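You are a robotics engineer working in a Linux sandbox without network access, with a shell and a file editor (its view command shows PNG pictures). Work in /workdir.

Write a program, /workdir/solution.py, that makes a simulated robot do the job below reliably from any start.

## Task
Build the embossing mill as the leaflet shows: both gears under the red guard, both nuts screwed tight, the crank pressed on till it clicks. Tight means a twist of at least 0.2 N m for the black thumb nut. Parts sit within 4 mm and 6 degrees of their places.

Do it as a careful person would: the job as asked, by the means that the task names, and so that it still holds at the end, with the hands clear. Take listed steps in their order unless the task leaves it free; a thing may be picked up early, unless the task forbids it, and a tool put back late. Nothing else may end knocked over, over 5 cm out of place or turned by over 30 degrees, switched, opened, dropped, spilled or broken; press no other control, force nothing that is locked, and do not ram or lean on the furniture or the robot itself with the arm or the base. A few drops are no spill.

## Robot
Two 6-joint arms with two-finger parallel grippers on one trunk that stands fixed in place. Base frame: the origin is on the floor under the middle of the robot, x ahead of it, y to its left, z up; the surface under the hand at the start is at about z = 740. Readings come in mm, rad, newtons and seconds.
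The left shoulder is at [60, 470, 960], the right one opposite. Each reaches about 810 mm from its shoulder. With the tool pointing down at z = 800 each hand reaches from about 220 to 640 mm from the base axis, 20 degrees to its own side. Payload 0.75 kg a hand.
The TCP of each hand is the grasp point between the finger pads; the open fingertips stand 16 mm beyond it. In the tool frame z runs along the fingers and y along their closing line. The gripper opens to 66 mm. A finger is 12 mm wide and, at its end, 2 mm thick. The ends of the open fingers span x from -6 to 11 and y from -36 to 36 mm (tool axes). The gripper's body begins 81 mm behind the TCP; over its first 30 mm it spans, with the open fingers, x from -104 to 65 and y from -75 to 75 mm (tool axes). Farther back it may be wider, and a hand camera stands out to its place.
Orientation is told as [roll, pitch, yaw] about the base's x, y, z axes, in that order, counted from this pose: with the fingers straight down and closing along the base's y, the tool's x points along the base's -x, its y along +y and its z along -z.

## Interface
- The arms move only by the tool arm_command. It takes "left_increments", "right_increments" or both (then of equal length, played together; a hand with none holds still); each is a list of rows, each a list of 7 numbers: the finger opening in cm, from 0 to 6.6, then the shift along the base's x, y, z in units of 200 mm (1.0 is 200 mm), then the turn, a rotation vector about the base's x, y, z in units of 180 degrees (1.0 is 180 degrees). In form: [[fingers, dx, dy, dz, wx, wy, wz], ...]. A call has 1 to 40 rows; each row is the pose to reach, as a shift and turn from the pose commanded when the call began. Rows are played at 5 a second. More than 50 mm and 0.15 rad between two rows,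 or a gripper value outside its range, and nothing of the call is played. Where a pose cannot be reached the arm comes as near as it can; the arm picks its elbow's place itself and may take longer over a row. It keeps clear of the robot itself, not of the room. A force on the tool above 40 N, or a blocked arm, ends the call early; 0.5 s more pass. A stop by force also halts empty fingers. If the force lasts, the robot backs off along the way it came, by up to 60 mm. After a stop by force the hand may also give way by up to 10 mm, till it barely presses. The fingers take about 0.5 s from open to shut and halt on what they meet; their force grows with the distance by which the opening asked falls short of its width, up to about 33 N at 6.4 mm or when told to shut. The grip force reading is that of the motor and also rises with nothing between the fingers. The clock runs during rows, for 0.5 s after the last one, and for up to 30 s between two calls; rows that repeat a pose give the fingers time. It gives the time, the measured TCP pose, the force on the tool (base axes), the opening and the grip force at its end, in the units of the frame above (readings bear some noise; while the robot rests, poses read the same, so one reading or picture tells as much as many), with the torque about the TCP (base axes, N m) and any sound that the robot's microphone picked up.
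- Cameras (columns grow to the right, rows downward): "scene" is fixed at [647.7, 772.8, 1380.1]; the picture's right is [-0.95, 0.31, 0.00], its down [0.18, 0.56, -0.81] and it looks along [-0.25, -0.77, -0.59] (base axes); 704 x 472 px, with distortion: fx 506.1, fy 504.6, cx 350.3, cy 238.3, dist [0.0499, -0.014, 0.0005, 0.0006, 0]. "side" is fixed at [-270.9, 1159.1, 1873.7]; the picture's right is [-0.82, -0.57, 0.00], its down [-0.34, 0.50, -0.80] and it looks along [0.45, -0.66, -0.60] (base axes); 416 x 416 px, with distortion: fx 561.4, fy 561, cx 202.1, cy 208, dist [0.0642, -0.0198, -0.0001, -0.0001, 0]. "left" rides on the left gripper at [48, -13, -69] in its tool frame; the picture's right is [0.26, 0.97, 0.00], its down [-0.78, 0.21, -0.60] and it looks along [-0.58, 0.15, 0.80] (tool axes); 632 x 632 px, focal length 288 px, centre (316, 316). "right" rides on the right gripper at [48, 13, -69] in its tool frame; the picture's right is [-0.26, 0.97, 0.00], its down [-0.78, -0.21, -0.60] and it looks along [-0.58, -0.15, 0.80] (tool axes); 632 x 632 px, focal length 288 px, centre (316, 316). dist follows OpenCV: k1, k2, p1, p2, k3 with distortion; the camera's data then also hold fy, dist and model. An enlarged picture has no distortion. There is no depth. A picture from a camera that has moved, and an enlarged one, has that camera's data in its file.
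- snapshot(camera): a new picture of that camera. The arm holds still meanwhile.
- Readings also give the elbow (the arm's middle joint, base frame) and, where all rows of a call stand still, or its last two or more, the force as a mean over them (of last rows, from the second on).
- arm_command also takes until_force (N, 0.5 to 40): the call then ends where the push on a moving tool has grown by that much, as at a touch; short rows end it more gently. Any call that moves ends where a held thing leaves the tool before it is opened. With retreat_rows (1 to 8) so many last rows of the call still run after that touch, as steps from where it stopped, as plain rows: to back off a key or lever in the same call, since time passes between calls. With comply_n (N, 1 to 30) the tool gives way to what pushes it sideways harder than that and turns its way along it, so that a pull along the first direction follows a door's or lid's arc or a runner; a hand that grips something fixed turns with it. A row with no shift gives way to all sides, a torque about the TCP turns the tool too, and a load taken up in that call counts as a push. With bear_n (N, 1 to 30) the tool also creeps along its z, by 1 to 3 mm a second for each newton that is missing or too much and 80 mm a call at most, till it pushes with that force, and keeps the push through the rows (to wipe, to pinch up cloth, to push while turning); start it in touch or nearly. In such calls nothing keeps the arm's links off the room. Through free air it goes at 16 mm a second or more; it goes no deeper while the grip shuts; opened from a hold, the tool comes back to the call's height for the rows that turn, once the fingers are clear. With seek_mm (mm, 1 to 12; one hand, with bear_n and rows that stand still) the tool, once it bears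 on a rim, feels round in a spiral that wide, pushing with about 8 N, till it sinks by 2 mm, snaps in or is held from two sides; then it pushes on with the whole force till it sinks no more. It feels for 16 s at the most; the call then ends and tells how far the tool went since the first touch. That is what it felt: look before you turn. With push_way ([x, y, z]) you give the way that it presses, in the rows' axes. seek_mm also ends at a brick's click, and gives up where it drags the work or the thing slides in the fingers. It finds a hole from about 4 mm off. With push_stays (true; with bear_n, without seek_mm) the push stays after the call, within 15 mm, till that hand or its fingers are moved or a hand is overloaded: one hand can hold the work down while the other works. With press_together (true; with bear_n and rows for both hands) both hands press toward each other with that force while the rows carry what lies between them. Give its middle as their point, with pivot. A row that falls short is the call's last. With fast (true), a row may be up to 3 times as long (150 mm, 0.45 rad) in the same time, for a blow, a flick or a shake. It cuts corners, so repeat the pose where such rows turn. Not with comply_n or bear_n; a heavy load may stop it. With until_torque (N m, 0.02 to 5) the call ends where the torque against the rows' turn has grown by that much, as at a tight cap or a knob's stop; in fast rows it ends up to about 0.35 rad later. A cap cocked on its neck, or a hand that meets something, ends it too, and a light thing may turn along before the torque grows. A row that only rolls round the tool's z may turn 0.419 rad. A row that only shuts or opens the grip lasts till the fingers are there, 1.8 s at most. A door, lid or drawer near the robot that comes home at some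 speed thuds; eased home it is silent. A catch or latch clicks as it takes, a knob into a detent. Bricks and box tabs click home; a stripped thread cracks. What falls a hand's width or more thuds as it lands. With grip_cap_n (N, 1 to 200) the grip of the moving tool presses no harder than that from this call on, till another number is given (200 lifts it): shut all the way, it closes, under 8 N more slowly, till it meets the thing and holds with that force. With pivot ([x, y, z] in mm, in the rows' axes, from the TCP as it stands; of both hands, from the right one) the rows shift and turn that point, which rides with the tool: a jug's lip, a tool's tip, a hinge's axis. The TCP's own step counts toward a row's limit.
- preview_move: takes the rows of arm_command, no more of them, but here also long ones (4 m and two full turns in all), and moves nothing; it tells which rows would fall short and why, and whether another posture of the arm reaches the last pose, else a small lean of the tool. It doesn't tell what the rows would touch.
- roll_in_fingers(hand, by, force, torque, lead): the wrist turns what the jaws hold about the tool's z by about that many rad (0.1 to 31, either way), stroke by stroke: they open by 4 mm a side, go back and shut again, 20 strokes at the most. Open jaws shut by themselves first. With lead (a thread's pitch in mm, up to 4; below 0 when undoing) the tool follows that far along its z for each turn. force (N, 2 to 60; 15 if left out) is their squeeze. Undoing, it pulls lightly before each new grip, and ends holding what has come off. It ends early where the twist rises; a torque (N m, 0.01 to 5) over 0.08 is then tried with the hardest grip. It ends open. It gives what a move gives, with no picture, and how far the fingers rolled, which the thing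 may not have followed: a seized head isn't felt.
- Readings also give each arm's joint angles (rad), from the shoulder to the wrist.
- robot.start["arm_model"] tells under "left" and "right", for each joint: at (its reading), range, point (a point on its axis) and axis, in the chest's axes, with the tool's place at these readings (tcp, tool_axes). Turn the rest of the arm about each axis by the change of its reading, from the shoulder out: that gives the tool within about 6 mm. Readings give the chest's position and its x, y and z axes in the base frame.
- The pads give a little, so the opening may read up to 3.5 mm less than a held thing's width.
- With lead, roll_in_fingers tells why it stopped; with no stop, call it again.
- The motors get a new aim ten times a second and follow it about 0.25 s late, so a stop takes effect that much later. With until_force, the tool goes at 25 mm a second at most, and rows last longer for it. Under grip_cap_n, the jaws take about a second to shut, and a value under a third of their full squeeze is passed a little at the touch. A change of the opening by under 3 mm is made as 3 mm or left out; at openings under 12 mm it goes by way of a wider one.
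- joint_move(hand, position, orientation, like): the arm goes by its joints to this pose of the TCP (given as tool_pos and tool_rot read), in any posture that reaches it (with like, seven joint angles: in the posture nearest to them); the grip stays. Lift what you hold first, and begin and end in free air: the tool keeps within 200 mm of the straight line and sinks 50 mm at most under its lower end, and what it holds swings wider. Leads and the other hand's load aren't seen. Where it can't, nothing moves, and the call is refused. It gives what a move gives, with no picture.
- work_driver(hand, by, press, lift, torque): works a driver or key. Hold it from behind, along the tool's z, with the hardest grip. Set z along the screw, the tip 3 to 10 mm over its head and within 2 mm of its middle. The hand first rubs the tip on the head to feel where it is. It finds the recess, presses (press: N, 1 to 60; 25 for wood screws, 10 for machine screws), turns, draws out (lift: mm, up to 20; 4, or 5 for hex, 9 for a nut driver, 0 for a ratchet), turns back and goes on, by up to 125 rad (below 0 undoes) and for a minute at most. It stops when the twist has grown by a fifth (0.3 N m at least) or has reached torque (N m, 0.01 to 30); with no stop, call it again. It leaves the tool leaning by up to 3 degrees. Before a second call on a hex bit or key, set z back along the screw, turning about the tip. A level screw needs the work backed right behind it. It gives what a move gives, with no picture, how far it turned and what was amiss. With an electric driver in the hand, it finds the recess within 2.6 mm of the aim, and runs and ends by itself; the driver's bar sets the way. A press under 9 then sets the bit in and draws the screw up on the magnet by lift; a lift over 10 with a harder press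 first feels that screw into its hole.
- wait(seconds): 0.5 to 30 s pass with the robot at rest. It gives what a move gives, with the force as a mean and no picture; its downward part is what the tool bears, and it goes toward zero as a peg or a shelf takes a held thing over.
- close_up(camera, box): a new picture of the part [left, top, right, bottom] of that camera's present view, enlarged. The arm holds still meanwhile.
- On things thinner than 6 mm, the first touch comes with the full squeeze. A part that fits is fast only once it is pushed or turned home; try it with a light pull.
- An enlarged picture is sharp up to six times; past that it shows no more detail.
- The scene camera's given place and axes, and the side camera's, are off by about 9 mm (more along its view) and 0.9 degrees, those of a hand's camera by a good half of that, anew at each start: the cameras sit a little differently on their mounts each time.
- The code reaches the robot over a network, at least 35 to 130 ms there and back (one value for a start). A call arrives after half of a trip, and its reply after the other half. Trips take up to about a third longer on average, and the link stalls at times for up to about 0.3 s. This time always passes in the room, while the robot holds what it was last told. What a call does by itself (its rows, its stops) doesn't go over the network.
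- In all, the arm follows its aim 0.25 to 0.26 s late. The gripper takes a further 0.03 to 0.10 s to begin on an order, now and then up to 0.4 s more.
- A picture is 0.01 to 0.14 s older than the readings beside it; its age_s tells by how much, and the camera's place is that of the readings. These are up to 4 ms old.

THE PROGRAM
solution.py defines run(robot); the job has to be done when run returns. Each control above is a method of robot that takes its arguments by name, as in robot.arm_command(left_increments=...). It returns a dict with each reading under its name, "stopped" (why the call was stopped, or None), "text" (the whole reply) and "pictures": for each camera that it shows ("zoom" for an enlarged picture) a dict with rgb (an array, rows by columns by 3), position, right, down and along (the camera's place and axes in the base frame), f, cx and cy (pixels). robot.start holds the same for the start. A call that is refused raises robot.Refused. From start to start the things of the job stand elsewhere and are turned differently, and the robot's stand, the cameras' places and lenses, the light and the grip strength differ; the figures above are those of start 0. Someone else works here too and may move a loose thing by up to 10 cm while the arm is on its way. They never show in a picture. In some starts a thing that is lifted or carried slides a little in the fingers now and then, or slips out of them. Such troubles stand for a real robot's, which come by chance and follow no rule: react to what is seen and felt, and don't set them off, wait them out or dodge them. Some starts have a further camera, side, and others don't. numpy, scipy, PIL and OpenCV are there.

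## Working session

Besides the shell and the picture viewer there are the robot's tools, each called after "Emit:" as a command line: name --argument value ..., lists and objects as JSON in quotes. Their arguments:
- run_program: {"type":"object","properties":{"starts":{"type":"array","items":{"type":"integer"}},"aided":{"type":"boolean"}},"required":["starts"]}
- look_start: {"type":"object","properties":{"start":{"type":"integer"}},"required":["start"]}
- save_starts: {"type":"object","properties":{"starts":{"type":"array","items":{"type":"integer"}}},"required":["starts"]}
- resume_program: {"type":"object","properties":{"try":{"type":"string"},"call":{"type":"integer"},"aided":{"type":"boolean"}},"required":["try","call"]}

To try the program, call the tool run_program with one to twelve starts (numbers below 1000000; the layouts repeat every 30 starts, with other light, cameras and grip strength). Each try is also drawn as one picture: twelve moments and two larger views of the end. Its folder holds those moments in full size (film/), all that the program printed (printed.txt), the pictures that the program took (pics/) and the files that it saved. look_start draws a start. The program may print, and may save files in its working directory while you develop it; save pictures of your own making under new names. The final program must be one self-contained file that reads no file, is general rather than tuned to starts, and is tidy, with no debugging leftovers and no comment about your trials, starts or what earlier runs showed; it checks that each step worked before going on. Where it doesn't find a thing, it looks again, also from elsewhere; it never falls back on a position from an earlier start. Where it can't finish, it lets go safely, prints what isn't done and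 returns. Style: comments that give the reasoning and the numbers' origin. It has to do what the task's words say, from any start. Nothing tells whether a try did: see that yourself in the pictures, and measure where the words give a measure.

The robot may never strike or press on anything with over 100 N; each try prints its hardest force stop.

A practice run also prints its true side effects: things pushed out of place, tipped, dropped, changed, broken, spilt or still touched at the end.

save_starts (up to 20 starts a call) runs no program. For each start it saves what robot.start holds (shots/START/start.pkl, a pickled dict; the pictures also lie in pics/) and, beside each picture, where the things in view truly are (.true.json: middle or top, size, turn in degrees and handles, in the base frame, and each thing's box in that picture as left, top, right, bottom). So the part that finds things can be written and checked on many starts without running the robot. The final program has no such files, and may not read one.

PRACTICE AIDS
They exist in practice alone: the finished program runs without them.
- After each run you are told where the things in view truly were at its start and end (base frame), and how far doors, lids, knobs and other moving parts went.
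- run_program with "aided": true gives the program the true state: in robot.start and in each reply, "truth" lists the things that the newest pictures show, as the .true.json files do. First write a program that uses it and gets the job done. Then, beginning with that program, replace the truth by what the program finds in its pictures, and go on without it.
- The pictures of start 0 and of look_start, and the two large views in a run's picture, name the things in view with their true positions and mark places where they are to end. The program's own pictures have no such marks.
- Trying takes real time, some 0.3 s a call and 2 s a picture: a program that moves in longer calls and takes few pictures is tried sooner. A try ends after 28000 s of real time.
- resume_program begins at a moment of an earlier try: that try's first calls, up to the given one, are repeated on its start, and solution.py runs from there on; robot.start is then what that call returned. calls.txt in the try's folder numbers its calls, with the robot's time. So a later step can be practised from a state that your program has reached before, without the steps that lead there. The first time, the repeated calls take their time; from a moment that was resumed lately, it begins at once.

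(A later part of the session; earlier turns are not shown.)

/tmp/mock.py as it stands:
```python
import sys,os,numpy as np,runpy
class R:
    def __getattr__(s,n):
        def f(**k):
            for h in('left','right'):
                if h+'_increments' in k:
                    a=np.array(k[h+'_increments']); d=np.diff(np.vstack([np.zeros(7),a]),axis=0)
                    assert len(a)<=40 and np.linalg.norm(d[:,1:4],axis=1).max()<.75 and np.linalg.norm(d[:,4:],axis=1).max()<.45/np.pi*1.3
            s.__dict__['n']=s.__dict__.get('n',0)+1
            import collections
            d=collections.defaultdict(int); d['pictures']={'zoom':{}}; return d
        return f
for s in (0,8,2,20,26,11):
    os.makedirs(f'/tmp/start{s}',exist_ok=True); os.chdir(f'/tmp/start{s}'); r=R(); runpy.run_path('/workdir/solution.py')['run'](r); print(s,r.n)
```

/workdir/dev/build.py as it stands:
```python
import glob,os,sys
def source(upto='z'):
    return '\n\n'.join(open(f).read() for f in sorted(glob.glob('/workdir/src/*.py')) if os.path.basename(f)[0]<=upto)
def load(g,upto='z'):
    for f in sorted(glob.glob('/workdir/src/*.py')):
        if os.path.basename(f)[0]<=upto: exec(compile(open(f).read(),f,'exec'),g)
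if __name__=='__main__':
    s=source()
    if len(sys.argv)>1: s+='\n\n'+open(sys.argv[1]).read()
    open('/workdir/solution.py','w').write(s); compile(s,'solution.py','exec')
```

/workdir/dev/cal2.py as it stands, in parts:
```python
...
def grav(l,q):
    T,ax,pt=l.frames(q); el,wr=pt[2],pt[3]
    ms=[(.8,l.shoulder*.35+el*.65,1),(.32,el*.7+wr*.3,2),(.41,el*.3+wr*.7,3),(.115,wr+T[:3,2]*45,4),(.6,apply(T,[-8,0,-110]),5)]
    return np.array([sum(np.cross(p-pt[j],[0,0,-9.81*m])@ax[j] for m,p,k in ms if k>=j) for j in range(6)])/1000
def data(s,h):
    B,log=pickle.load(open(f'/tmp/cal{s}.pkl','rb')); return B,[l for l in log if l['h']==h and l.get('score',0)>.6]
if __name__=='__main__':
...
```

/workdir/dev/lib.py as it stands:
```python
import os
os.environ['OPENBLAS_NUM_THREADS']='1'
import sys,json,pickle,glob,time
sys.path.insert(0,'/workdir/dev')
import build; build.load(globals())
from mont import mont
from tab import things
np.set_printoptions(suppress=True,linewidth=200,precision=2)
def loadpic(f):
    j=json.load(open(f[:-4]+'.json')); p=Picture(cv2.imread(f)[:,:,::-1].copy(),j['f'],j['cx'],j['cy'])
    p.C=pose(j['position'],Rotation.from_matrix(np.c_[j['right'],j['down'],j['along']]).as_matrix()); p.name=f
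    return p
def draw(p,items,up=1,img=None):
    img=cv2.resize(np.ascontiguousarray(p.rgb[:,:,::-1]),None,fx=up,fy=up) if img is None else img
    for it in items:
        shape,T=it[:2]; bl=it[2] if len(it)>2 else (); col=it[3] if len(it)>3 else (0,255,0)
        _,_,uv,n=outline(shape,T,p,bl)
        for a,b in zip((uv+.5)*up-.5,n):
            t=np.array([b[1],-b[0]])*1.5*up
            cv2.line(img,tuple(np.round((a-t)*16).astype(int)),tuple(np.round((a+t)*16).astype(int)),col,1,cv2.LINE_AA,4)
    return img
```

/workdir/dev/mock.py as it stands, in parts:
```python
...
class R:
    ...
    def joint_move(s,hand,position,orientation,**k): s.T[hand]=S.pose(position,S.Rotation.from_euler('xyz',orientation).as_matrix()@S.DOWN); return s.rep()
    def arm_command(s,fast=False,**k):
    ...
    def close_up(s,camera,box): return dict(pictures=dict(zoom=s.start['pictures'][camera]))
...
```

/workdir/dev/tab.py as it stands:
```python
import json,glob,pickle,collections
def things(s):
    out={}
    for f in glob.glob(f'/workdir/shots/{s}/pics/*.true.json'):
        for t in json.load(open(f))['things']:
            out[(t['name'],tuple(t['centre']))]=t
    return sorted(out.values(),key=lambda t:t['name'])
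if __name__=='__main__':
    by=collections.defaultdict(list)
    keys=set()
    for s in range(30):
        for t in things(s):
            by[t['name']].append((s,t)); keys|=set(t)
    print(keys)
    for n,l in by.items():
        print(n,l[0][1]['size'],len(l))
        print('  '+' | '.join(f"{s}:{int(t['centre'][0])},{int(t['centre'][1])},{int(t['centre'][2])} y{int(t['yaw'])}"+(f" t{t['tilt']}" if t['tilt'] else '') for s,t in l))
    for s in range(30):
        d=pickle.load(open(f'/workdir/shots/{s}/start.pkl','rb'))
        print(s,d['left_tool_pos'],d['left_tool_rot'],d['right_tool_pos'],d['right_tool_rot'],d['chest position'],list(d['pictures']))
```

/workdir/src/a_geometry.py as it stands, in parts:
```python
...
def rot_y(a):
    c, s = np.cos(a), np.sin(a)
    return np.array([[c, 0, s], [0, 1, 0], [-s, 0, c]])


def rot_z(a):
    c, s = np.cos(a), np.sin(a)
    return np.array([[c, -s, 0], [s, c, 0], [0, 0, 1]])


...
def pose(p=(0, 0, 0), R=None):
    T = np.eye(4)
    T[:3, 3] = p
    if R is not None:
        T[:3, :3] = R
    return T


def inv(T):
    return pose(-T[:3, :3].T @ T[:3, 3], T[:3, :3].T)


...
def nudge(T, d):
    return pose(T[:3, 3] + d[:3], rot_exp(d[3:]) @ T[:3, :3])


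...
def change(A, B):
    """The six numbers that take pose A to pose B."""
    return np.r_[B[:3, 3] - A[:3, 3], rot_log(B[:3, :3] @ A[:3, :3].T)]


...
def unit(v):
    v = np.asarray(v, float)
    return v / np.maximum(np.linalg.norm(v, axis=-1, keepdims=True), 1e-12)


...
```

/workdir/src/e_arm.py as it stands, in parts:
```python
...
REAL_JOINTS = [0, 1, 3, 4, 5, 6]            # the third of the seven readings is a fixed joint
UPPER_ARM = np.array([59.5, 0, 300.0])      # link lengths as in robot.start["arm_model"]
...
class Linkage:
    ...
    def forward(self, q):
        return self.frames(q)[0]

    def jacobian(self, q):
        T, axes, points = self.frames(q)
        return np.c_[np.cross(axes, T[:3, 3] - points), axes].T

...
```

```bash
cd /workdir/dev; cat > cal3.py <<'EOF'
from cal2 import *
def gn(res,n,it=3):
    x=np.zeros(n)
    for _ in range(it):
        r=res(x); J=np.array([(res(x+1e-5*np.eye(n)[i])-r)/1e-5 for i in range(n)]).T; x-=np.linalg.lstsq(J,r,rcond=None)[0]
    return x,res(x)
for s in map(int,sys.argv[1:]):
    for h in L:
        B,D=data(s,h); l=L[h]
        G=np.array([grav(l,d['q']) for d in D]); e=np.array([d['q']-d['c'] for d in D]); e=e-e.mean(0)
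        def run(mode):
            def res(x):
                r=[]; P={k:x[6*i:6*i+6] for i,k in enumerate(mode)}; z=np.zeros(6); Bm=nudge(B,P.get('B',z)); TT=nudge(np.eye(4),P.get('T',z))
                for d,g,ee in zip(D,G,e):
                    q=d['q']+P.get('o',z)+P.get('g',z)*g+P.get('e',z)*ee+P.get('s',z)*np.tanh(g/[1,1,1,.05,.05,.02])+P.get('q',z)*d['q']
                    T=nudge(l.forward(q),P.get('W',z))@TT
                    c=change(Bm@inv(d['X']),T); r.append(c*[1,1,1,200,200,200])
                return np.r_[np.ravel(r),x*1e-2]
            x,r=gn(res,6*len(mode),2); R=r[:-len(x)].reshape(-1,6)
            print('  ',mode.ljust(5),R.std(0)*[1,1,1,.286,.286,.286],*[f'{k}{np.round(x[6*i:6*i+6]*([1,1,1,57,57,57] if k in "TBW" else 1000),1 if k in "TBW" else 0)}' for i,k in enumerate(mode)])
        print(s,h)
        for mode in('o','W','og','ogT','ogTe'): run(mode)
EOF
time (python3 cal3.py 8 17 > /tmp/o1 & python3 cal3.py 0 25 >/tmp/o2; wait); cat /tmp/o1 /tmp/o2
```

```text
8 left
   o     [1.2  1.79 0.8  0.32 0.3  0.13] o[ 18.  -9.  14. -20. -41.  -9.]
   W     [1.93 2.47 1.9  0.52 0.55 0.78] W[-3.2 -7.1  0.8 -0.7 -2.1 -1.7]
   og    [1.23 1.74 0.61 0.36 0.24 0.15] o[ 18. -15.  12. -20. -41.  -9.] g[ -0.   1.   1.   9.   7. -60.]
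   ogT   [1.06 1.71 0.58 0.34 0.25 0.16] o[  18.  -13.   11.  -20.  -42. 1517.] g[ -0.   1.   1.   6.   4. -70.] T[ 0.9  0.2 -0.3  0.   0.  87. ]
   ogTe  [1.07 1.66 0.59 0.34 0.25 0.16] o[  18.  -14.   14.  -20.  -41. 1509.] g[  0.   1.   0.   6.   3. -70.] T[ 0.9  0.2 -0.1  0.   0.1 86.5] e[-216.    1.   12.  -71.  118.   13.]
8 right
   o     [1.11 1.24 0.93 0.12 0.12 0.18] o[ 17. -11.  20. -19. -41.  15.]
   W     [2.3  1.92 1.93 0.89 0.33 0.72] W[-3.3  5.  -0.7  0.5 -1.7  0.2]
   og    [0.88 1.   0.78 0.21 0.15 0.11] o[ 17. -19.  -9. -18. -40.  15.] g[  0.   1.   9.  16. -11. -95.]
   ogT   [0.79 0.81 0.74 0.18 0.12 0.13] o[ 17. -17.  -2. -19. -41.   9.] g[   0.    1.    7.   10.  -15. -118.] T[ 0.9  0.2 -0.8 -0.   0.1  0.3]
   ogTe  [0.75 0.79 0.73 0.18 0.11 0.13] o[ 17. -17.  -2. -19. -41.   9.] g[  -0.    1.    7.   12.  -15. -115.] T[ 0.8  0.2 -0.6 -0.   0.1  0.4] e[-194.  -12.  -26. -121.   52. -115.]
17 left
   o     [0.64 0.46 0.56 0.1  0.09 0.1 ] o[ -5.  10. -17.  -1.  38.   3.]
   W     [1.99 1.85 1.03 0.5  0.47 0.71] W[-0.   2.9 -1.1  1.1  1.1  0.3]
   og    [0.56 0.4  0.47 0.1  0.1  0.1 ] o[-5. 13. -6. -1. 36.  3.] g[-0. -0. -4. -5. 13. -0.]
   ogT   [0.52 0.35 0.46 0.08 0.09 0.08] o[ -5.  13.  -8.  -1.  36. 166.] g[ 0. -0. -3. -8.  9.  5.] T[ 0.3 -0.  -0.3  0.   0.1  9.3]
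   ogTe  [0.52 0.35 0.46 0.08 0.09 0.08] o[ -5.  13.  -8.  -1.  36. 163.] g[ 0. -0. -3. -7.  9.  7.] T[ 0.3 -0.  -0.3  0.   0.1  9.2] e[-10.  -8. -14. -76. -10. -55.]
17 right
   o     [1.35 0.63 0.76 0.18 0.15 0.16] o[-13. -10.  14.  44. -14. -36.]
   W     [3.   1.91 3.65 0.95 1.07 0.67] W[-0.2 -2.2  0.6  1.5  0.8  0.3]
   og    [1.26 0.54 0.6  0.19 0.2  0.1 ] o[-14. -14.   2.  45. -13. -37.] g[  0.   0.   4.   9. -11. -45.]
   ogT   [1.11 0.55 0.53 0.13 0.17 0.09] o[-13. -13.  -3.  45. -14. -25.] g[  0.   1.   5.   8.  -7. -42.] T[ 0.8  0.1 -0.3  0.2  0.1 -0.7]
   ogTe  [1.09 0.55 0.52 0.12 0.17 0.09] o[-13. -13.  -3.  45. -14. -25.] g[ -0.   1.   5.   9.  -7. -36.] T[ 0.8  0.1 -0.3  0.2  0.1 -0.7] e[-116.   -5.   26.  -86.  -21. -188.]
0 left
   o     [1.16 2.64 1.44 0.5  0.45 0.17] o[-43.  13. -26.  74.  66.   2.]
   W     [2.69 5.2  5.22 1.26 0.58 1.41] W[ 6.1 11.6 -0.1 -1.1  5.1  3.3]
   og    [1.03 2.49 1.16 0.63 0.34 0.2 ] o[-44.  21.  18.  75.  65.   2.] g[ -0.  -1. -14. -13.  17. 141.]
   ogT   [1.03 2.18 1.19 0.57 0.4  0.22] o[ -43.   14.   21.   75.   65. 5606.] g[ -0.  -1. -15.  -4.  28. 202.] T[  0.3   0.3   2.2  -0.4  -0.  319.4]
   ogTe  [1.04 2.18 1.17 0.57 0.4  0.24] o[ -43.   13.   21.   75.   65. 5612.] g[ -0.  -1. -15.  -7.  27. 220.] T[  0.3   0.3   2.2  -0.4  -0.  319.8] e[   7.  -12.  -39.  153.   44. -182.]
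0 right
   o     [0.69 1.21 0.97 0.19 0.2  0.09] o[ 5. -2.  2. -1. -6. 21.]
   W     [0.75 1.13 1.03 0.21 0.15 0.19] W[-1.8  2.1  0.4  0.5 -0.2 -0.9]
   og    [0.68 1.07 0.63 0.25 0.16 0.1 ] o[  5. -10.  12.  -2.  -6.  21.] g[ 0.  1. -3.  9.  9. 15.]
   ogT   [0.63 0.67 0.68 0.18 0.19 0.09] o[ 4. -5.  9. -1. -7.  9.] g[-0.  1. -3. -0. -1. 16.] T[ 0.6  0.8 -1.4  0.1  0.1  0.7]
   ogTe  [0.63 0.67 0.68 0.18 0.19 0.09] o[ 4. -4.  8. -1. -7.  9.] g[-0.  1. -2. -1. -1. 16.] T[ 0.7  0.8 -1.4  0.1  0.1  0.7] e[-47.   1. -16.  44. -61.  16.]
25 left
   o     [1.51 0.73 1.52 0.35 0.28 0.13] o[  43.   14.  -11. -120.   -6.  -25.]
   W     [3.5  3.68 7.45 0.59 0.65 0.88] W[-3.1 -5.2 -6.9  4.9 -5.3 -5.1]
   og    [1.6  0.71 1.27 0.3  0.34 0.14] o[  43.   24.  -40. -122.   -8.  -24.] g[-0. -1.  9. -5. 22. 81.]
   ogT   [2.13 1.17 1.54 0.5  0.44 0.18] o[  43.   22.  -45. -122.   -9. 3356.] g[ 0. -1. 10. -5. 25. 88.] T[ -2.2  -1.2   0.4  -0.3  -0.7 192.7]
   ogTe  [2.08 1.12 1.48 0.46 0.42 0.17] o[  43.   23.  -53. -122.   -9. 3288.] g[ 0. -1. 13. -8. 26. 88.] T[ -2.1  -1.1   0.4  -0.3  -0.6 188.8] e[  41.   -2.  -90.  160. -102.   96.]
25 right
   o     [0.77 0.51 0.61 0.17 0.12 0.07] o[ -7.  -3.   1.  23.   1. -17.]
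   W     [1.33 0.91 1.36 0.29 0.41 0.25] W[ 0.3 -0.9  1.1  0.7  0.7  0.2]
   og    [0.72 0.54 0.59 0.14 0.16 0.07] o[ -7.  -3.  -1.  23.   1. -17.] g[0. 0. 1. 7. 1. 3.]
   ogT   [0.58 0.41 0.6  0.14 0.13 0.07] o[-7. -1. -3. 23.  1. -9.] g[-0.  0.  1.  2. -4.  0.] T[ 0.4 -0.4 -0.6 -0.1  0.1 -0.4]
   ogTe  [0.57 0.42 0.59 0.14 0.13 0.07] o[-7. -2. -2. 23.  1. -8.] g[-0.  0.  1.  3. -4. -1.] T[ 0.4 -0.4 -0.6 -0.1  0.1 -0.5] e[-29. -13. -11. -62.  17. -38.]
real	0m5.293s
user	0m9.948s
sys	0m0.124s
```

```bash
cd /workdir/dev; cat > cal4.py <<'EOF'
from cal2 import *
def fkx(l,q,P):
    s=l.sign; z=np.zeros(6); N=lambda k:nudge(np.eye(4),P.get(k,z))
    T=pose(l.shoulder)@N('0')@pose(R=rot_z(s*q[0]))@N('1')@pose(R=rot_y(q[1]))@pose(UPPER_ARM)@N('2')@pose(R=rot_y(q[2]))@N('3')@pose([0,0,300],rot_z(s*q[3]))@N('4')@pose(R=rot_y(q[4]))@N('5')@pose([0,0,199.8],rot_z(s*q[5]))@N('T')
    return T
def gn(res,n,it=3):
    x=np.zeros(n)
    for _ in range(it):
        r=res(x); J=np.array([(res(x+1e-5*np.eye(n)[i])-r)/1e-5 for i in range(n)]).T; x-=np.linalg.lstsq(J,r,rcond=None)[0]
    return x,res(x)
for s,h in[(int(a[:-1]),dict(l='left',r='right')[a[-1]]) for a in sys.argv[2:]]:
        B,D=data(s,h); l=L[h]
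        G=np.array([grav(l,d['q']) for d in D]); e=np.array([d['q']-d['c'] for d in D]); e=e-e.mean(0); qm=np.mean([d['q'] for d in D],0)
        def run(mode):
            reg=np.concatenate([[.3,.3,.3,60,60,60] if k in 'T012345B' else [10]*6 for k in mode])
            def res(x):
                r=[]; P={k:x[6*i:6*i+6] for i,k in enumerate(mode)}; z=np.zeros(6); Bm=nudge(B,P.get('B',z))
                for d,g,ee in zip(D,G,e):
                    q=d['q']+P.get('o',z)+P.get('g',z)*g+P.get('e',z)*ee+P.get('s',z)*np.tanh(g/[1,1,1,.05,.05,.02])+P.get('q',z)*(d['q']-qm)+P.get('a',z)*np.sin(d['q'])+P.get('b',z)*np.cos(d['q'])
                    c=change(Bm@inv(d['X']),fkx(l,q,P)); r.append(c*[1,1,1,200,200,200])
                return np.r_[np.ravel(r),x*reg]
            x,r=gn(res,6*len(mode),2); R=r[:-len(x)].reshape(-1,6)
            print('  ',mode.ljust(5),R.std(0)*[1,1,1,.286,.286,.286],*[f'{k}{np.round(x[6*i:6*i+6]*([1,1,1,57,57,57] if k in "TBW012345" else 1000),1 if k in "TBW012345" else 0)}' for i,k in enumerate(mode)])
        print(s,h)
        for mode in sys.argv[1].split(','): run(mode)
EOF
time (python3 cal4.py oB,o1,o2,o3,o4,o5,oq,os,oab 0l 25l > /tmp/o1 & python3 cal4.py oB,o1,o2,o3,o4,o5,oq,os,oab 8l 17r >/tmp/o2; wait); cat /tmp/o1 /tmp/o2
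```

```text
0 left
   oB    [0.47 0.5  0.46 0.14 0.09 0.08] o[-34. -10.   1.  67.  59.  26.] B[-3.9  2.7  3.6  0.1 -0.6  0.9]
   o1    [0.99 2.9  1.14 0.34 0.21 0.11] o[-28.  -6.   0.  63.  62.  17.] 1[ 6.1  6.5 -1.5 -0.7 -0.   0. ]
   o2    [0.98 3.   1.59 0.29 0.23 0.11] o[-14.  11. -16.  76.  61.  17.] 2[ 0.6 11.9  2.4 -0.3 -0.   0.6]
   o3    [0.94 3.04 1.16 0.34 0.22 0.12] o[-26.   2.  -9.  73.  63.  17.] 3[-0.6  9.6  4.   0.  -0.  -0.1]
   o4    [1.23 2.14 1.02 0.5  0.44 0.19] o[-39.  -1. -12.  73.  65.  11.] 4[ 2.2  3.4  4.6  0.4  0.1 -0.1]
   o5    [1.54 1.95 1.09 0.51 0.43 0.16] o[-38. -13.   1.  71.  64.   8.] 5[-6.2  3.8  5.5  0.3  0.1 -0. ]
   oq    [1.44 1.69 1.17 0.58 0.42 0.24] o[-44.  14. -27.  75.  65.   2.] q[-10.   3.   8.   2.  -4.   1.]
   os    [1.11 2.53 1.44 0.57 0.37 0.19] o[-43.  16.  71.  74.  65.   2.] s[  0.  -3. -97.  -2.   0.   4.]
   oab   [1.3  1.7  1.06 0.58 0.43 0.24] o[-16.  91. -66.  64. 124.  -0.] a[-27. -27.  43.   4. -53.   4.] b[-13. -74.  -7.  13. -31.   3.]
25 left
   oB    [0.49 0.38 0.46 0.09 0.1  0.09] o[  34.    0.    7. -111.  -10.  -41.] B[-1.5  2.8  2.4 -0.6  0.3 -0.4]
   o1    [1.33 0.73 1.22 0.12 0.17 0.07] o[  28.    4.    7. -117.  -10.  -39.] 1[ 3.7 -7.8  1.1  0.2  0.  -0. ]
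   o2    [1.23 0.85 1.56 0.12 0.18 0.08] o[  25.   11.   -3. -121.   -8.  -39.] 2[ 0.5 -9.3  2.2  0.1 -0.  -0.1]
   o3    [1.3  0.84 1.32 0.12 0.17 0.07] o[  28.    7.    4. -117.   -9.  -39.] 3[-1.9 -8.6  2.7 -0.   0.   0.2]
   o4    [1.21 0.8  0.94 0.3  0.29 0.12] o[  37.    5.    0. -119.   -6.  -33.] 4[ 0.6 -4.1  3.  -0.3 -0.   0.2]
   o5    [1.17 0.84 1.17 0.3  0.28 0.11] o[  37.    1.    5. -120.   -7.  -30.] 5[-3.2 -4.3  2.5 -0.2 -0.   0. ]
   oq    [1.33 0.72 1.35 0.33 0.33 0.14] o[  43.   15.  -13. -121.   -6.  -25.] q[-3. -4.  2.  1. -2. -0.]
   os    [1.55 0.67 1.56 0.29 0.32 0.16] o[  43.   12.  -16. -121.   -8.  -25.] s[-0.  2.  5. -1.  4.  2.]
   oab   [1.3  0.89 1.27 0.33 0.32 0.15] o[  35.  -25.   11. -113.  -31.  -25.] a[  3.  15. -25.  -1.  23.  -2.] b[ 8. 39. -7. -8. 12.  1.]
8 left
   oB    [0.57 0.41 0.37 0.08 0.06 0.06] o[ 12.  -2.   5. -15. -42. -31.] B[ 2.9 -1.9 -0.3 -0.2  0.1 -0.9]
   o1    [1.15 1.94 0.55 0.17 0.17 0.09] o[  5.  -1.   4. -19. -40. -21.] 1[-2.6 -6.4  0.7  0.  -0.  -0. ]
   o2    [1.08 1.87 0.85 0.18 0.18 0.14] o[  3.  -8.  10. -22. -39. -19.] 2[-0.3 -6.5 -1.1 -0.   0.  -0.3]
   o3    [1.08 1.91 0.61 0.19 0.18 0.1 ] o[  4.  -4.   7. -20. -41. -20.] 3[ 0.1 -6.5 -1.8  0.2  0.   0. ]
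   o4    [1.53 1.5  0.52 0.27 0.26 0.13] o[ 14.  -2.  10. -19. -43. -17.] 4[-1.7 -2.3 -2.2 -0.3 -0.1  0. ]
   o5    [1.4  1.69 0.69 0.3  0.28 0.1 ] o[ 15.  -2.   8. -17. -41. -12.] 5[ 1.6 -1.9 -1.6 -0.2 -0.1  0. ]
   oq    [1.52 1.38 0.63 0.31 0.29 0.14] o[ 18. -10.  15. -20. -41.  -9.] q[ 6. -0. -4. -1. -5.  0.]
   os    [1.23 1.75 0.8  0.33 0.27 0.15] o[ 18. -51.  -9. -20. -41.  -9.] s[ 0. 42. 24.  1.  1. -2.]
   oab   [1.52 1.36 0.61 0.3  0.28 0.16] o[ 19. -31.  22. -27. -47. -10.] a[ 3.  9. -8. -0.  4.  1.] b[-6. 21.  4.  8.  8.  1.]
17 right
   oB    [0.46 0.34 0.43 0.16 0.14 0.09] o[-13.   0.  -1.  46. -11. -30.] B[ 1.9  2.9 -0.4  0.1  0.2 -0.4]
   o1    [1.29 0.54 0.46 0.17 0.15 0.13] o[-11.  -2.   1.  49. -12. -36.] 1[-3.2 -1.6 -0.2 -0.2 -0.  -0. ]
   o2    [1.26 0.56 0.91 0.18 0.14 0.13] o[-10.  -9.   9.  46. -12. -36.] 2[-0.4 -0.8 -1.6 -0.   0.  -0.1]
   o3    [1.29 0.57 0.55 0.18 0.15 0.14] o[-10.  -5.   5.  44. -13. -36.] 3[ 0.9 -0.8 -2.1  0.1  0.   0.1]
   o4    [1.07 0.53 0.52 0.19 0.15 0.18] o[-14.  -3.   6.  43. -14. -38.] 4[-0.7  0.6 -2.5  0.1 -0.   0.1]
   o5    [1.06 0.74 0.72 0.18 0.15 0.18] o[-13.  -1.   5.  47. -15. -37.] 5[ 2.3  0.4 -1.9  0.2 -0.  -0.1]
   oq    [0.93 0.62 0.54 0.2  0.19 0.17] o[-14. -11.  14.  45. -13. -37.] q[ 4. -0. -3. -2.  1.  0.]
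   os    [1.32 0.53 0.74 0.18 0.17 0.1 ] o[-13. -15. -84.  44. -13. -37.] s[ 0.  5. 98.  2. -1. -1.]
   oab   [0.92 0.62 0.53 0.2  0.18 0.17] o[ -9. -17.  17.  45. -14. -37.] a[-0.  2. -4. -2.  1.  2.] b[-6.  6.  4.  0. -1.  0.]
real	0m7.501s
user	0m13.322s
sys	0m0.188s
```

```bash
cd /workdir/dev; cat > cal5.py <<'EOF'
from cal2 import *
from cal3 import gn
for s in(8,0,17,25):
    for h in L:
        B,D=data(s,h); l=L[h]; out=[]
        for tilt in(0,1):
            def res(x):
                W=pose(l.shoulder)@nudge(np.eye(4),np.r_[x[6:9],x[9:11]*tilt,0])@pose(-l.shoulder); 
                return np.r_[np.ravel([change(B@inv(d['X']),W@l.forward(d['q']+x[:6]))*[1,1,1,200,200,200] for d in D]),x*1e-2]
            x,r=gn(res,11,2); print(s,h[0],r[:-11].reshape(-1,6).std(0)*[1,1,1,.286,.286,.286],np.round(x[:6]*1000),np.round(x[6:9],1),np.round(x[9:]*1000))
E=[]
for s in(8,0,17,25):
    _,log=pickle.load(open(f'/tmp/cal{s}.pkl','rb'))
    for h in L:
        D=[d for d in log if d['h']==h]
        for a,b in zip(D,D[1:]): E.append(np.r_[b['q']-b['c'],b['q']-a['q'],grav(L[h],b['q']),b['q'],s*2+(h=='left'),b['c']-a['c']])
E=np.array(E); np.save('/tmp/E.npy',E)
for j in range(6):
  for sg in(1,-1):
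    m=(E[:,6+j]*sg>.006); e=E[m,j]*1000; g=E[m,12+j]; A=np.c_[np.ones(m.sum()),g,np.minimum(abs(E[m,25+j]),.3)]; x=np.linalg.lstsq(A,e,rcond=None)[0]
    r=e-A@x; print(j,sg,m.sum(),'g',np.percentile(g,[0,100]),'fit',x,'sd',round(r.std(),2),'per arm',np.array([r[E[m,24]==k].mean() for k in np.unique(E[:,24])]))
EOF
sed -i 's/^for s in map(int,sys.argv\[1:\]):/for s in map(int,sys.argv[1:]) if __name__=="__main__" else ():/' cal3.py; python3 cal5.py
```

```text
8 l [0.59 0.42 0.49 0.07 0.07 0.07] [ -5.  -0.   5. -18. -42. -31.] [-11.1  -4.9   1.1] [0. 0.]
8 l [0.57 0.41 0.37 0.08 0.06 0.06] [ -5.  -2.   5. -15. -42. -31.] [-10.7  -4.6   1.2] [ 3. -1.]
8 r [0.43 0.45 0.75 0.1  0.1  0.09] [ 14.   5.  -5. -19. -33.  13.] [-4.3 -2.9  0.3] [0. 0.]
8 r [0.39 0.42 0.45 0.11 0.1  0.08] [ 15.   3.  -5. -16. -33.  14.] [-3.8 -3.4  0.2] [-4. -2.]
0 l [0.78 0.65 0.92 0.17 0.09 0.08] [-15.  -5.   1.  72.  58.  28.] [15.3  5.9 -0.3] [0. 0.]
0 l [0.47 0.51 0.46 0.13 0.09 0.08] [-17. -11.   1.  67.  59.  26.] [13.9  4.5 -0.5] [-1. 11.]
0 r [0.5  0.52 0.6  0.07 0.08 0.07] [-9.  7. -7. -0. -9.  9.] [-7.   2.7  1.7] [0. 0.]
0 r [0.48 0.51 0.44 0.08 0.08 0.07] [-8.  6. -6.  2. -9. 10.] [-6.5  2.4  1.7] [-2. -2.]
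17 l [0.46 0.35 0.46 0.08 0.1  0.06] [-7.  6. -9. -0. 35.  0.] [ 0.2 -2.2  0.6] [0. 0.]
17 l [0.44 0.35 0.37 0.08 0.09 0.06] [-6.  7. -8.  1. 35.  1.] [ 0.7 -2.   0.4] [ 0. -3.]
17 r [0.53 0.39 0.46 0.16 0.14 0.1 ] [ -8.  -1.  -1.  44. -10. -32.] [-0.1 -4.8 -0.6] [0. 0.]
17 r [0.45 0.34 0.43 0.16 0.14 0.09] [ -6.   0.  -1.  46. -10. -30.] [ 0.3 -5.3 -0.5] [-1. -3.]
25 l [0.84 0.52 1.12 0.09 0.12 0.09] [  24.    4.    9. -119.  -12.  -43.] [ -4.9 -10.    1.5] [0. 0.]
25 l [0.49 0.38 0.46 0.09 0.11 0.09] [  27.   -1.    7. -111.  -10.  -41.] [-3.4 -8.2  1. ] [12. -4.]
25 r [0.42 0.38 0.55 0.11 0.09 0.06] [  0.  -0.  -1.  22.   0. -10.] [ 2.3 -3.2  0.6] [0. 0.]
25 r [0.42 0.37 0.41 0.08 0.09 0.06] [ -1.  -4.  -2.  20.   1. -11.] [ 1.8 -2.9  0.5] [-1.  6.]
0 1 262 g [0. 0.] fit [-2.58  0.   -1.74] sd 1.79 per arm [ 0.32 -0.33  0.82  0.38 -0.62  0.08  0.08 -0.71]
0 -1 276 g [0. 0.] fit [2.51 0.   1.61] sd 1.66 per arm [ 0.99 -0.66 -0.18 -0.   -0.17 -0.33  0.11  0.3 ]
1 1 246 g [2.65 8.76] fit [-7.49  2.01 -4.68] sd 3.03 per arm [ 0.3   1.46 -0.8   0.56  0.29 -1.18 -1.2   0.44]
1 -1 231 g [2.29 8.57] fit [13.    4.62  2.29] sd 3.81 per arm [-2.68 -1.19  1.51 -1.55 -0.47  0.07  2.28  2.54]
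2 1 236 g [2.61 3.46] fit [-13.91   4.47  -8.89] sd 4.87 per arm [-0.73 -1.14  0.2   1.41 -0.59  0.43  0.47 -0.05]
2 -1 286 g [2.75 3.5 ] fit [20.99 -2.87  6.86] sd 6.28 per arm [-0.15 -0.59 -1.15 -0.05  0.46  1.71  1.15 -1.64]
3 1 277 g [-0.47  0.43] fit [-2.37 13.12 -2.17] sd 3.15 per arm [-0.5   0.78  0.04 -0.26 -1.11 -0.67  0.17  1.44]
3 -1 271 g [-0.45  0.44] fit [ 2.4  14.13  2.08] sd 3.33 per arm [-0.4  -0.62  0.1  -0.69  1.15 -0.05 -0.4   0.8 ]
4 1 284 g [-0.17  0.36] fit [-2.68  3.24 -5.59] sd 4.36 per arm [ 1.8  -0.65 -0.69 -0.76 -0.7  -0.32  0.31  1.06]
4 -1 262 g [-0.17  0.37] fit [3.82 4.06 4.12] sd 3.75 per arm [-0.29  1.03  0.69 -0.45 -0.69  0.33 -0.68  0.07]
5 1 267 g [-0.03  0.03] fit [-3.57 26.76 -2.99] sd 3.7 per arm [ 0.31 -0.64 -0.34 -0.06  0.89  0.83  0.59 -1.56]
5 -1 281 g [-0.03  0.03] fit [ 1.24 42.45  9.21] sd 3.86 per arm [-0.37 -1.52  0.88  1.36  0.37 -0.91  0.34 -0.22]
```

```bash
cd /workdir/dev; cat > cal6.py <<'EOF'
from cal2 import *
_,log=pickle.load(open(f'/tmp/cal17.pkl','rb')); D=[d for d in log if d['h']=='left']
np.set_printoptions(formatter=dict(float=lambda v:f'{v:6.1f}'))
for a,b in list(zip(D,D[1:]))[:34]: print((b['c']-a['c'])*1000,(b['q']-b['c'])*1000,grav(L['left'],b['q'])[1:5],np.array(b['f']))
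EOF
python3 cal6.py
```

```text
[  20.0  -50.0  -30.0   30.0  -30.0  -30.0] [  -4.0   40.2   10.1    1.0    8.8   -1.4] [   5.1    3.4   -0.1    0.3] [   1.8   -0.9   -4.5]
[ -40.0   50.0   20.0  -60.0   60.0   60.0] [   3.0    2.2    2.1    3.0   -7.2   -4.4] [   5.1    3.3   -0.0    0.3] [   1.1   -0.6    3.8]
[ 200.0  265.6 -130.6  -34.8   40.2 -555.4] [  -3.0    5.6   10.7   -0.2    1.6   -0.1] [   6.2    3.0   -0.0    0.2] [ -10.0   10.0   -1.6]
[   7.3   40.6 -144.7  277.7   39.0 -305.8] [  -1.3    1.0   19.4   -7.9   -6.5    1.8] [   6.6    3.2   -0.2    0.2] [ -10.1   10.7   -2.4]
[  20.0  -50.0   30.0  -30.0   30.0   30.0] [  -4.3   44.0   -1.6    3.1   -1.5   -0.2] [   6.5    3.2   -0.2    0.1] [  10.4  -10.9   -2.1]
[ -40.0   50.0  -40.0   60.0  -60.0  -60.0] [   2.7    5.0   10.4   -5.9    9.5    3.8] [   6.7    3.3   -0.2    0.2] [  -7.7    6.9    1.1]
[-138.5   61.8  -81.9   67.9  102.0 -226.8] [   1.2    6.1   12.3   -3.8    0.5    3.6] [   6.9    3.2   -0.2    0.1] [ -13.4    9.0   -1.2]
[ 178.9  -30.3 -106.6 -350.1  316.6  132.5] [  -4.8   37.4   11.9    4.4   -6.1   -3.0] [   6.9    3.2   -0.1    0.0] [   3.0   -2.2   -4.3]
[  20.0  -50.0  -30.0   30.0  -30.0   30.0] [  -1.8   47.4    5.9   -1.6    6.9   -2.0] [   6.8    3.3   -0.1    0.1] [   5.6   -6.0   -1.9]
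[ -40.0   50.0   20.0  -60.0   60.0  -60.0] [   1.2    3.4   -0.1    4.4   -4.1   -1.0] [   6.8    3.2   -0.1    0.1] [   1.3   -2.3    3.3]
[ 105.3  -54.8  242.6 -193.2 -440.6   63.9] [  -1.0   45.3   -7.8    3.5   12.5   -1.9] [   6.6    3.2    0.0    0.2] [  10.7  -12.8   -1.2]
[-116.1 -222.6  237.6  345.5   21.8 -204.2] [   2.1   39.9   -0.4   -1.0   -1.2   -3.7] [   5.4    3.1   -0.1    0.1] [   9.0  -10.8   -1.9]
[ -20.0  -50.0  -30.0  -30.0  -30.0   30.0] [   3.1   36.9   15.6    2.0    6.8   -5.7] [   5.3    3.3   -0.1    0.2] [   0.3   -0.7   -5.1]
[  40.0   50.0   20.0   60.0   60.0  -60.0] [  -0.9    2.9    0.6   -9.0   -4.2    5.3] [   5.3    3.2   -0.1    0.2] [   1.5   -1.8    3.3]
[-286.2  139.0  111.4  456.8 -417.0  153.2] [   1.3    3.9   -0.8   -6.8    7.8   -2.9] [   5.8    2.9   -0.2    0.1] [   0.9   -1.0    3.9]
[ 158.7 -468.7  417.9 -131.2 -164.5  -34.6] [  -4.4   30.7   -3.7    2.4    9.2   -7.2] [   3.4    3.1   -0.1    0.3] [   9.3   -8.6   -0.8]
[ -20.0  -50.0  -30.0  -30.0   30.0  -30.0] [   3.6   26.7   10.3  -11.6    2.2   10.8] [   3.3    3.2   -0.1    0.3] [   3.9   -4.1   -2.8]
[  40.0   50.0   20.0   60.0  -60.0   60.0] [  -3.4   -0.3   -3.7  -13.6   11.2    2.8] [   3.4    3.2   -0.1    0.3] [   1.8    0.0    6.3]
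[  47.7   74.8 -176.5 -187.2  347.8  792.2] [  -2.1    0.9   11.8   -0.4    0.5   -1.4] [   3.8    3.2   -0.1    0.2] [  -8.4    7.2   -3.0]
[ 399.4  475.7 -643.2 -743.7  151.8   -1.5] [  -3.5    5.2    9.0    6.3    4.7   -1.9] [   6.6    3.4    0.1    0.3] [  -5.6   13.0   -1.9]
[  20.0  -50.0   30.0  -30.0   30.0   30.0] [  -4.5   43.2   -3.0   12.3    0.7  -10.9] [   6.6    3.3    0.1    0.2] [   7.0  -14.7   -2.0]
[ -40.0   50.0  -40.0   60.0  -60.0  -60.0] [   2.5    2.2   16.0   -0.7    6.7    3.1] [   6.7    3.4    0.1    0.3] [  -6.7   12.0   -0.3]
[-109.1  172.1 -142.9  -62.0  208.9  418.0] [   3.6    3.1   18.9    5.3   -7.2   -6.0] [   7.3    3.2    0.2    0.1] [  -8.3   14.8   -0.5]
[-252.3 -158.9  124.0  388.9    9.2  135.6] [   2.9   45.1   -2.1   -1.6   -0.4   -2.6] [   6.8    3.2   -0.0    0.1] [  10.4  -11.1   -2.0]
[ -20.0  -50.0  -30.0   30.0   30.0  -30.0] [   1.9   42.1   13.9   -3.6   -0.4    1.4] [   6.6    3.3   -0.0    0.2] [   3.2   -3.8   -4.1]
[  40.0   50.0   20.0  -60.0  -60.0   60.0] [  -5.1    5.1   -4.1    7.4    8.6   -5.6] [   6.7    3.3    0.0    0.2] [   2.7   -1.3    4.6]
[ 295.5  237.1 -163.3 -455.5 -213.3  411.7] [  -3.7    8.9   11.1   10.9    6.9   -7.3] [   7.7    3.3    0.2    0.2] [  -6.8   15.0    0.5]
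[  -5.8  -96.0 -170.1  129.2  487.9 -1136.5] [   2.1   48.9   13.2    1.7   -4.1    0.2] [   7.5    3.3    0.2    0.1] [  -1.1    2.2   -6.4]
[ -20.0  -50.0   30.0   30.0  -30.0  -30.0] [   3.1   45.9   -0.8   -3.3    4.9   -1.8] [   7.3    3.4    0.1    0.2] [   9.1  -19.8    3.3]
[  40.0   50.0  -40.0  -60.0   60.0   60.0] [  -1.9    2.9   18.2    5.7   -6.1   -5.8] [   7.3    3.4    0.2    0.1] [  -8.0   17.8   -5.3]
[-333.3  190.7 -143.5  302.6   43.3 -246.8] [   1.4   10.2    5.7    0.1    0.7    2.0] [   8.1    3.3   -0.0    0.1] [ -16.1   15.3   -3.2]
[ 459.3   64.3 -307.8 -381.1  429.1    1.7] [  -2.9   11.9    5.5    6.2    2.6    0.4] [   8.2    3.2    0.2   -0.0] [  -7.6   25.4   -7.9]
[ -20.0  -50.0   30.0  -30.0   30.0  -30.0] [   1.1   54.9   -9.5    6.2   -0.4   -1.6] [   8.1    3.2    0.2   -0.0] [   8.3  -26.1    2.5]
[  40.0   50.0  -40.0   60.0  -60.0   60.0] [  -1.9    4.9   22.5    0.2   -3.4    0.4] [   8.2    3.2    0.2    0.0] [  -1.9    5.2    0.4]
```

```bash
cd /workdir/dev; cat > cal7.py <<'EOF'
from cal2 import *
R=[]
for s in(8,0,17,25):
    _,log=pickle.load(open(f'/tmp/cal{s}.pkl','rb'))
    for h in L:
        D=[d for d in log if d['h']==h]
        for a,b in zip(D,D[1:]):
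            dq=b['q']-a['q']
            if np.abs(dq).min()>.005: R.append((L[h],b['q'],b['q']-b['c'],np.sign(dq),grav(L[h],b['q']),abs((b['c']-a['c'])[1])<.0501 and abs((b['c']-a['c'])[1])>.0499,b['c']-a['c']))
W=np.diag([1,1,1,150,150,150])
def feats(r):
    l,q,e,sg,g,small,dc=r; A=np.zeros((6,24))
    for j in range(6): A[j,4*j:4*j+4]=[sg[j],g[j],sg[j]*abs(g[j]),1]
    return A
for name,S in(('small',[r for r in R if r[5]]),('big',[r for r in R if not r[5]])):
    A=np.vstack([W@r[0].jacobian(r[1])@feats(r) for r in S]); b=np.concatenate([W@r[0].jacobian(r[1])@r[2] for r in S])
    x=np.linalg.solve(A.T@A+np.eye(24)*100,A.T@b); res=(b-A@x).reshape(-1,6)
    print(name,len(S)); print(x.reshape(6,4).T*1000); print('cart',res.std(0)*[1,1,1,.38,.38,.38],np.abs(res).max(0)*[1,1,1,.38,.38,.38])
    jr=np.array([r[2]-feats(r)@x for r in S])*1000; print('joint',jr.std(0)); print(np.corrcoef(jr.T))
    wr=np.array([(r[0].jacobian(r[1])[:3]*[1,1,1,0,0,0])@k for r,k in zip(S,jr/1000)]); print('without wrist',wr.std(0))
    # does the residual follow the direction of the move?
    mv=np.array([unit((r[0].jacobian(r[1])@r[6])[:3]) for r in S]); mw=np.array([unit((r[0].jacobian(r[1])@r[6])[3:]) for r in S]); print('along move',(res[:,:3]*mv).sum(1).mean(),(res[:,3:]*mw).sum(1).mean()*.38)
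EOF
python3 cal7.py
```

```text
small 220
[[ -2.54 -12.67 -23.06  -1.8   -3.33  -2.97]
 [  0.     2.82   4.27  12.21   8.17   7.67]
 [  0.    -0.94   5.11   0.25  -0.99  25.06]
 [ -0.02   5.49  -7.14  -0.3    0.03  -0.73]]
cart [0.67 0.68 1.92 0.19 0.21 0.13] [ 1.8   2.08 22.97  1.4   2.02  0.33]
joint [1.67 4.13 4.52 3.59 3.57 4.14]
[[ 1.   -0.03 -0.01 -0.53  0.04  0.57]
 [-0.03  1.   -0.45  0.    0.34 -0.06]
 [-0.01 -0.45  1.   -0.03 -0.71 -0.06]
 [-0.53  0.   -0.03  1.    0.02 -0.72]
 [ 0.04  0.34 -0.71  0.02  1.    0.05]
 [ 0.57 -0.06 -0.06 -0.72  0.05  1.  ]]
without wrist [0.9  0.93 1.99]
along move -0.14759468410930926 -0.04931281115779289
big 224
[[ -2.63  -8.87 -12.45  -1.87  -2.41  -3.76]
 [  0.     2.44  -0.02  15.49  16.61  27.62]
 [  0.    -1.3    1.98  -0.64   3.58  29.36]
 [  0.15   8.03   5.47   0.01  -0.21  -0.61]]
cart [0.82 0.79 2.52 0.25 0.22 0.15] [ 3.06  4.05 20.66  1.51  1.6   0.41]
joint [1.66 5.2  6.55 3.18 4.77 3.77]
[[ 1.    0.11  0.03 -0.43 -0.01  0.45]
 [ 0.11  1.   -0.47  0.02  0.34 -0.  ]
 [ 0.03 -0.47  1.   -0.07 -0.8   0.07]
 [-0.43  0.02 -0.07  1.    0.06 -0.57]
 [-0.01  0.34 -0.8   0.06  1.   -0.08]
 [ 0.45 -0.    0.07 -0.57 -0.08  1.  ]]
without wrist [1.17 1.19 2.56]
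along move -0.3073339200626964 -0.07043274765878481
```

```bash
cd /workdir; ls runs/006_start0 runs/005_start0; cat runs/006_start0/solution.py | head -50
```

```text
runs/005_start0:
calls.txt
film
film.png
log.pkl
pics
printed.txt
solution.py

runs/006_start0:
calls.txt
film
film.png
log.pkl
pics
printed.txt
solution.py
import numpy as np, cv2, time, os, pickle, sys
sys.path.insert(0,'/workdir/dev')
from kin import *
def run(robot):
    t00=time.time()
    log=[]; cmd={}; arms={h:Arm(robot.start,h) for h in('left','right')}; qc={}
    for h,y in(('left',200),('right',-200)):
        t=time.time()
        r=robot.joint_move(hand=h,position=[400,y,950],orientation=[0,0,0]); print(r['clock'],time.time()-t,r[h+'_tool_pos'],r[h+'_tool_rot'])
        cmd[h]=pose([400,y,950],R0); qc[h]=arms[h].ik(cmd[h],np.array(r[h+'_joint angles'])[J])
    def go(qs):
        kw={}
        for h in qs:
            rows=[]
            for q in qs[h]:
                T=arms[h].fk(q); rows.append([6.6,*((T[:3,3]-cmd[h][:3,3])/200),*(logr(T[:3,:3]@cmd[h][:3,:3].T)/np.pi)])
            kw[h+'_increments']=rows; cmd[h]=T; qc[h]=q
        r=robot.arm_command(**kw)
        log.append(dict(qs=qs,r={k:v for k,v in r.items() if k not in('pictures','truth')}))
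    q0=dict(qc); rng=np.random.default_rng(int(robot.start['left_tool_pos'][0]))
    for i in range(90):
        qs={}
        for h in arms:
            if i%6==5: qs[h]=[qc[h]]
            else:
                d=rng.normal(0,.016,6)-(qc[h]-q0[h])*.2
                qs[h]=[qc[h]+np.clip(d,-.03,.03)]
        go(qs)
    pickle.dump(dict(log=log,q0=q0,start={k:v for k,v in robot.start.items() if k!='pictures'}),open('log.pkl','wb'))
    print(time.strftime('%X',time.gmtime(t00)),time.time()-t00)
```

```bash
cd /workdir
cat > dev/x_step.py <<'EOF'
import os,pickle,sys
sys.path.insert(0,'/workdir/dev')
from tab import things
def run(robot):
    s=int(os.getcwd().split('start')[-1]); t=[t for t in things(s%30) if 'base' in t['name']][0]; c=np.array(t['centre'])
    log=[]; h='left'; L=Linkage(h,robot.start)
    robot.joint_move(hand='right',position=[330,-380,1050],orientation=[0,0,0])
    p=np.array([c[0]-50,c[1]+40,900.]); robot.joint_move(hand=h,position=list(p+[0,0,40]),orientation=[0,0,0])
    def go(d,n=1,hold=0,pic=True):
        r=robot.arm_command(left_increments=[[6.6,*(np.array(d)*(i+1)/n/200),0,0,0] for i in range(n)]+[[6.6,*(np.array(d)/200),0,0,0]]*hold)
        log.append(dict(h=h,d=d,q=np.array(r[h+'_joint angles'])[REAL_JOINTS],p=r[h+'_tool_pos'],f=r[h+'_wrist_force'],clock=r['clock']))
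        if pic: z=robot.close_up(camera=h,box=[166,126,466,426])['pictures']['zoom']; log[-1]['pic']=1
    go([0,0,-40],4)
    if s==8:
        for i in range(4): go([0,0,0])
        for i in range(12): go([0,0,-.4])
        for i in range(16): go([.4,.4,0])
        for i in range(16): go([-.4,-.4,0])
        for i in range(6): go([0,0,30],3,pic=False); go([0,0,-30],3)
    else:
        for i in range(16): go([.5,-.5,0])
        for i in range(30): go([-.7,.7,0])
        for i in range(6): go([0,0,30],3,pic=False); go([0,0,-30],6,hold=3)
    pickle.dump(log,open('log.pkl','wb'))
EOF
python3 dev/build.py dev/x_step.py; python3 dev/mock.py 8;python3 dev/mock.py 28
```

```text
ok sim s 48.1
ok sim s 53.9
```

Emit:
run_program --starts '[8,28]'

```text
start 8: the program ran to its end; ended at 60 s after 118 calls; force stops 0; side effects: none; picture: runs/011_start8/film.png
truly, at the start (base frame, mm): mill base middle [406.0, 3.0, 798.0], turned 57.0 degrees; bronze bearing middle [305.0, 250.0, 747.0], turned 41.0 degrees; bronze bearing middle [478.0, 209.0, 755.0], turned -173.0 degrees; black spacer bearing middle [389.0, 275.0, 763.0], turned -82.0 degrees; black spacer bearing middle [532.0, 209.0, 763.0], turned 1.0 degrees; white top bearing middle [298.0, 138.0, 749.0], turned -93.0 degrees; white top bearing middle [447.0, 139.0, 757.0], turned -137.0 degrees; plain steel roller middle [401.0, -286.0, 769.0], turned -179.0 degrees; engraved brass roller middle [468.0, -293.0, 769.0], turned -179.0 degrees; top plate middle [555.0, -272.0, 760.0], turned -89.0 degrees; feed table middle [546.0, 439.0, 755.0], turned 10.0 degrees; feed table middle [518.0, 308.0, 778.0], turned -75.0 degrees; gear guard middle [592.0, 217.0, 765.0], turned 105.0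 degrees; black thumb nut middle [411.0, 382.0, 755.0], turned -70.0 degrees; black thumb nut middle [473.0, 388.0, 755.0], turned -113.0 degrees; crank middle [557.0, -403.0, 758.0], turned 1.0 degrees
truly, at the end (base frame, mm): mill base middle [406.0, 3.0, 798.0], turned 57.0 degrees; bronze bearing middle [305.0, 250.0, 747.0], turned 41.0 degrees; bronze bearing middle [478.0, 209.0, 755.0], turned -173.0 degrees; black spacer bearing middle [389.0, 275.0, 763.0], turned -82.0 degrees; black spacer bearing middle [532.0, 209.0, 763.0], turned 1.0 degrees; white top bearing middle [298.0, 138.0, 749.0], turned -93.0 degrees; white top bearing middle [447.0, 139.0, 757.0], turned -137.0 degrees; plain steel roller middle [401.0, -286.0, 769.0], turned -179.0 degrees; engraved brass roller middle [468.0, -293.0, 769.0], turned -179.0 degrees; top plate middle [555.0, -272.0, 760.0], turned -89.0 degrees; feed table middle [546.0, 439.0, 755.0], turned 10.0 degrees; feed table middle [518.0, 308.0, 778.0], turned -75.0 degrees; gear guard middle [592.0, 217.0, 765.0], turned 105.0 degrees; black thumb nut middle [411.0, 382.0, 755.0], turned -70.0 degrees; black thumb nut middle [473.0, 388.0, 755.0], turned -113.0 degrees; crank middle [557.0, -403.0, 758.0], turned 1.0 degrees

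start 28: the program ran to its end; ended at 70 s after 114 calls; force stops 0; side effects: none; picture: runs/011_start28/film.png
truly, at the start (base frame, mm): mill base middle [423.0, -4.0, 798.0], turned 146.0 degrees; bronze bearing middle [302.0, 161.0, 747.0], turned 14.0 degrees; bronze bearing middle [498.0, 212.0, 755.0], turned 21.0 degrees; black spacer bearing middle [428.0, 416.0, 750.0], turned -66.0 degrees; black spacer bearing middle [514.0, 314.0, 763.0], turned 139.0 degrees; white top bearing middle [418.0, 194.0, 757.0], turned -17.0 degrees; white top bearing middle [544.0, 363.0, 757.0], turned -78.0 degrees; plain steel roller middle [406.0, -276.0, 769.0], turned 178.0 degrees; engraved brass roller middle [473.0, -287.0, 769.0], turned 178.0 degrees; top plate middle [561.0, -272.0, 760.0], turned -92.0 degrees; feed table middle [672.0, 341.0, 760.0], turned -18.0 degrees; feed table middle [670.0, 242.0, 760.0], turned -154.0 degrees; gear guard middle [444.0, 304.0, 797.0], turned 111.0 degrees; black thumb nut middle [370.0, 143.0, 755.0], turned 155.0 degrees; black thumb nut middle [608.0, 128.0, 751.0], turned 20.0 degrees; crank middle [555.0, -402.0, 758.0], turned -2.0 degrees
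truly, at the end (base frame, mm): mill base middle [423.0, -4.0, 798.0], turned 146.0 degrees; bronze bearing middle [302.0, 161.0, 747.0], turned 14.0 degrees; bronze bearing middle [498.0, 212.0, 755.0], turned 21.0 degrees; black spacer bearing middle [428.0, 416.0, 750.0], turned -66.0 degrees; black spacer bearing middle [514.0, 314.0, 763.0], turned 139.0 degrees; white top bearing middle [418.0, 194.0, 757.0], turned -17.0 degrees; white top bearing middle [544.0, 363.0, 757.0], turned -78.0 degrees; plain steel roller middle [406.0, -276.0, 769.0], turned 178.0 degrees; engraved brass roller middle [473.0, -287.0, 769.0], turned 178.0 degrees; top plate middle [561.0, -272.0, 760.0], turned -92.0 degrees; feed table middle [672.0, 341.0, 760.0], turned -18.0 degrees; feed table middle [670.0, 242.0, 760.0], turned -154.0 degrees; gear guard middle [444.0, 304.0, 797.0], turned 111.0 degrees; black thumb nut middle [370.0, 143.0, 755.0], turned 155.0 degrees; black thumb nut middle [608.0, 128.0, 751.0], turned 20.0 degrees; crank middle [555.0, -402.0, 758.0], turned -2.0 degrees
```

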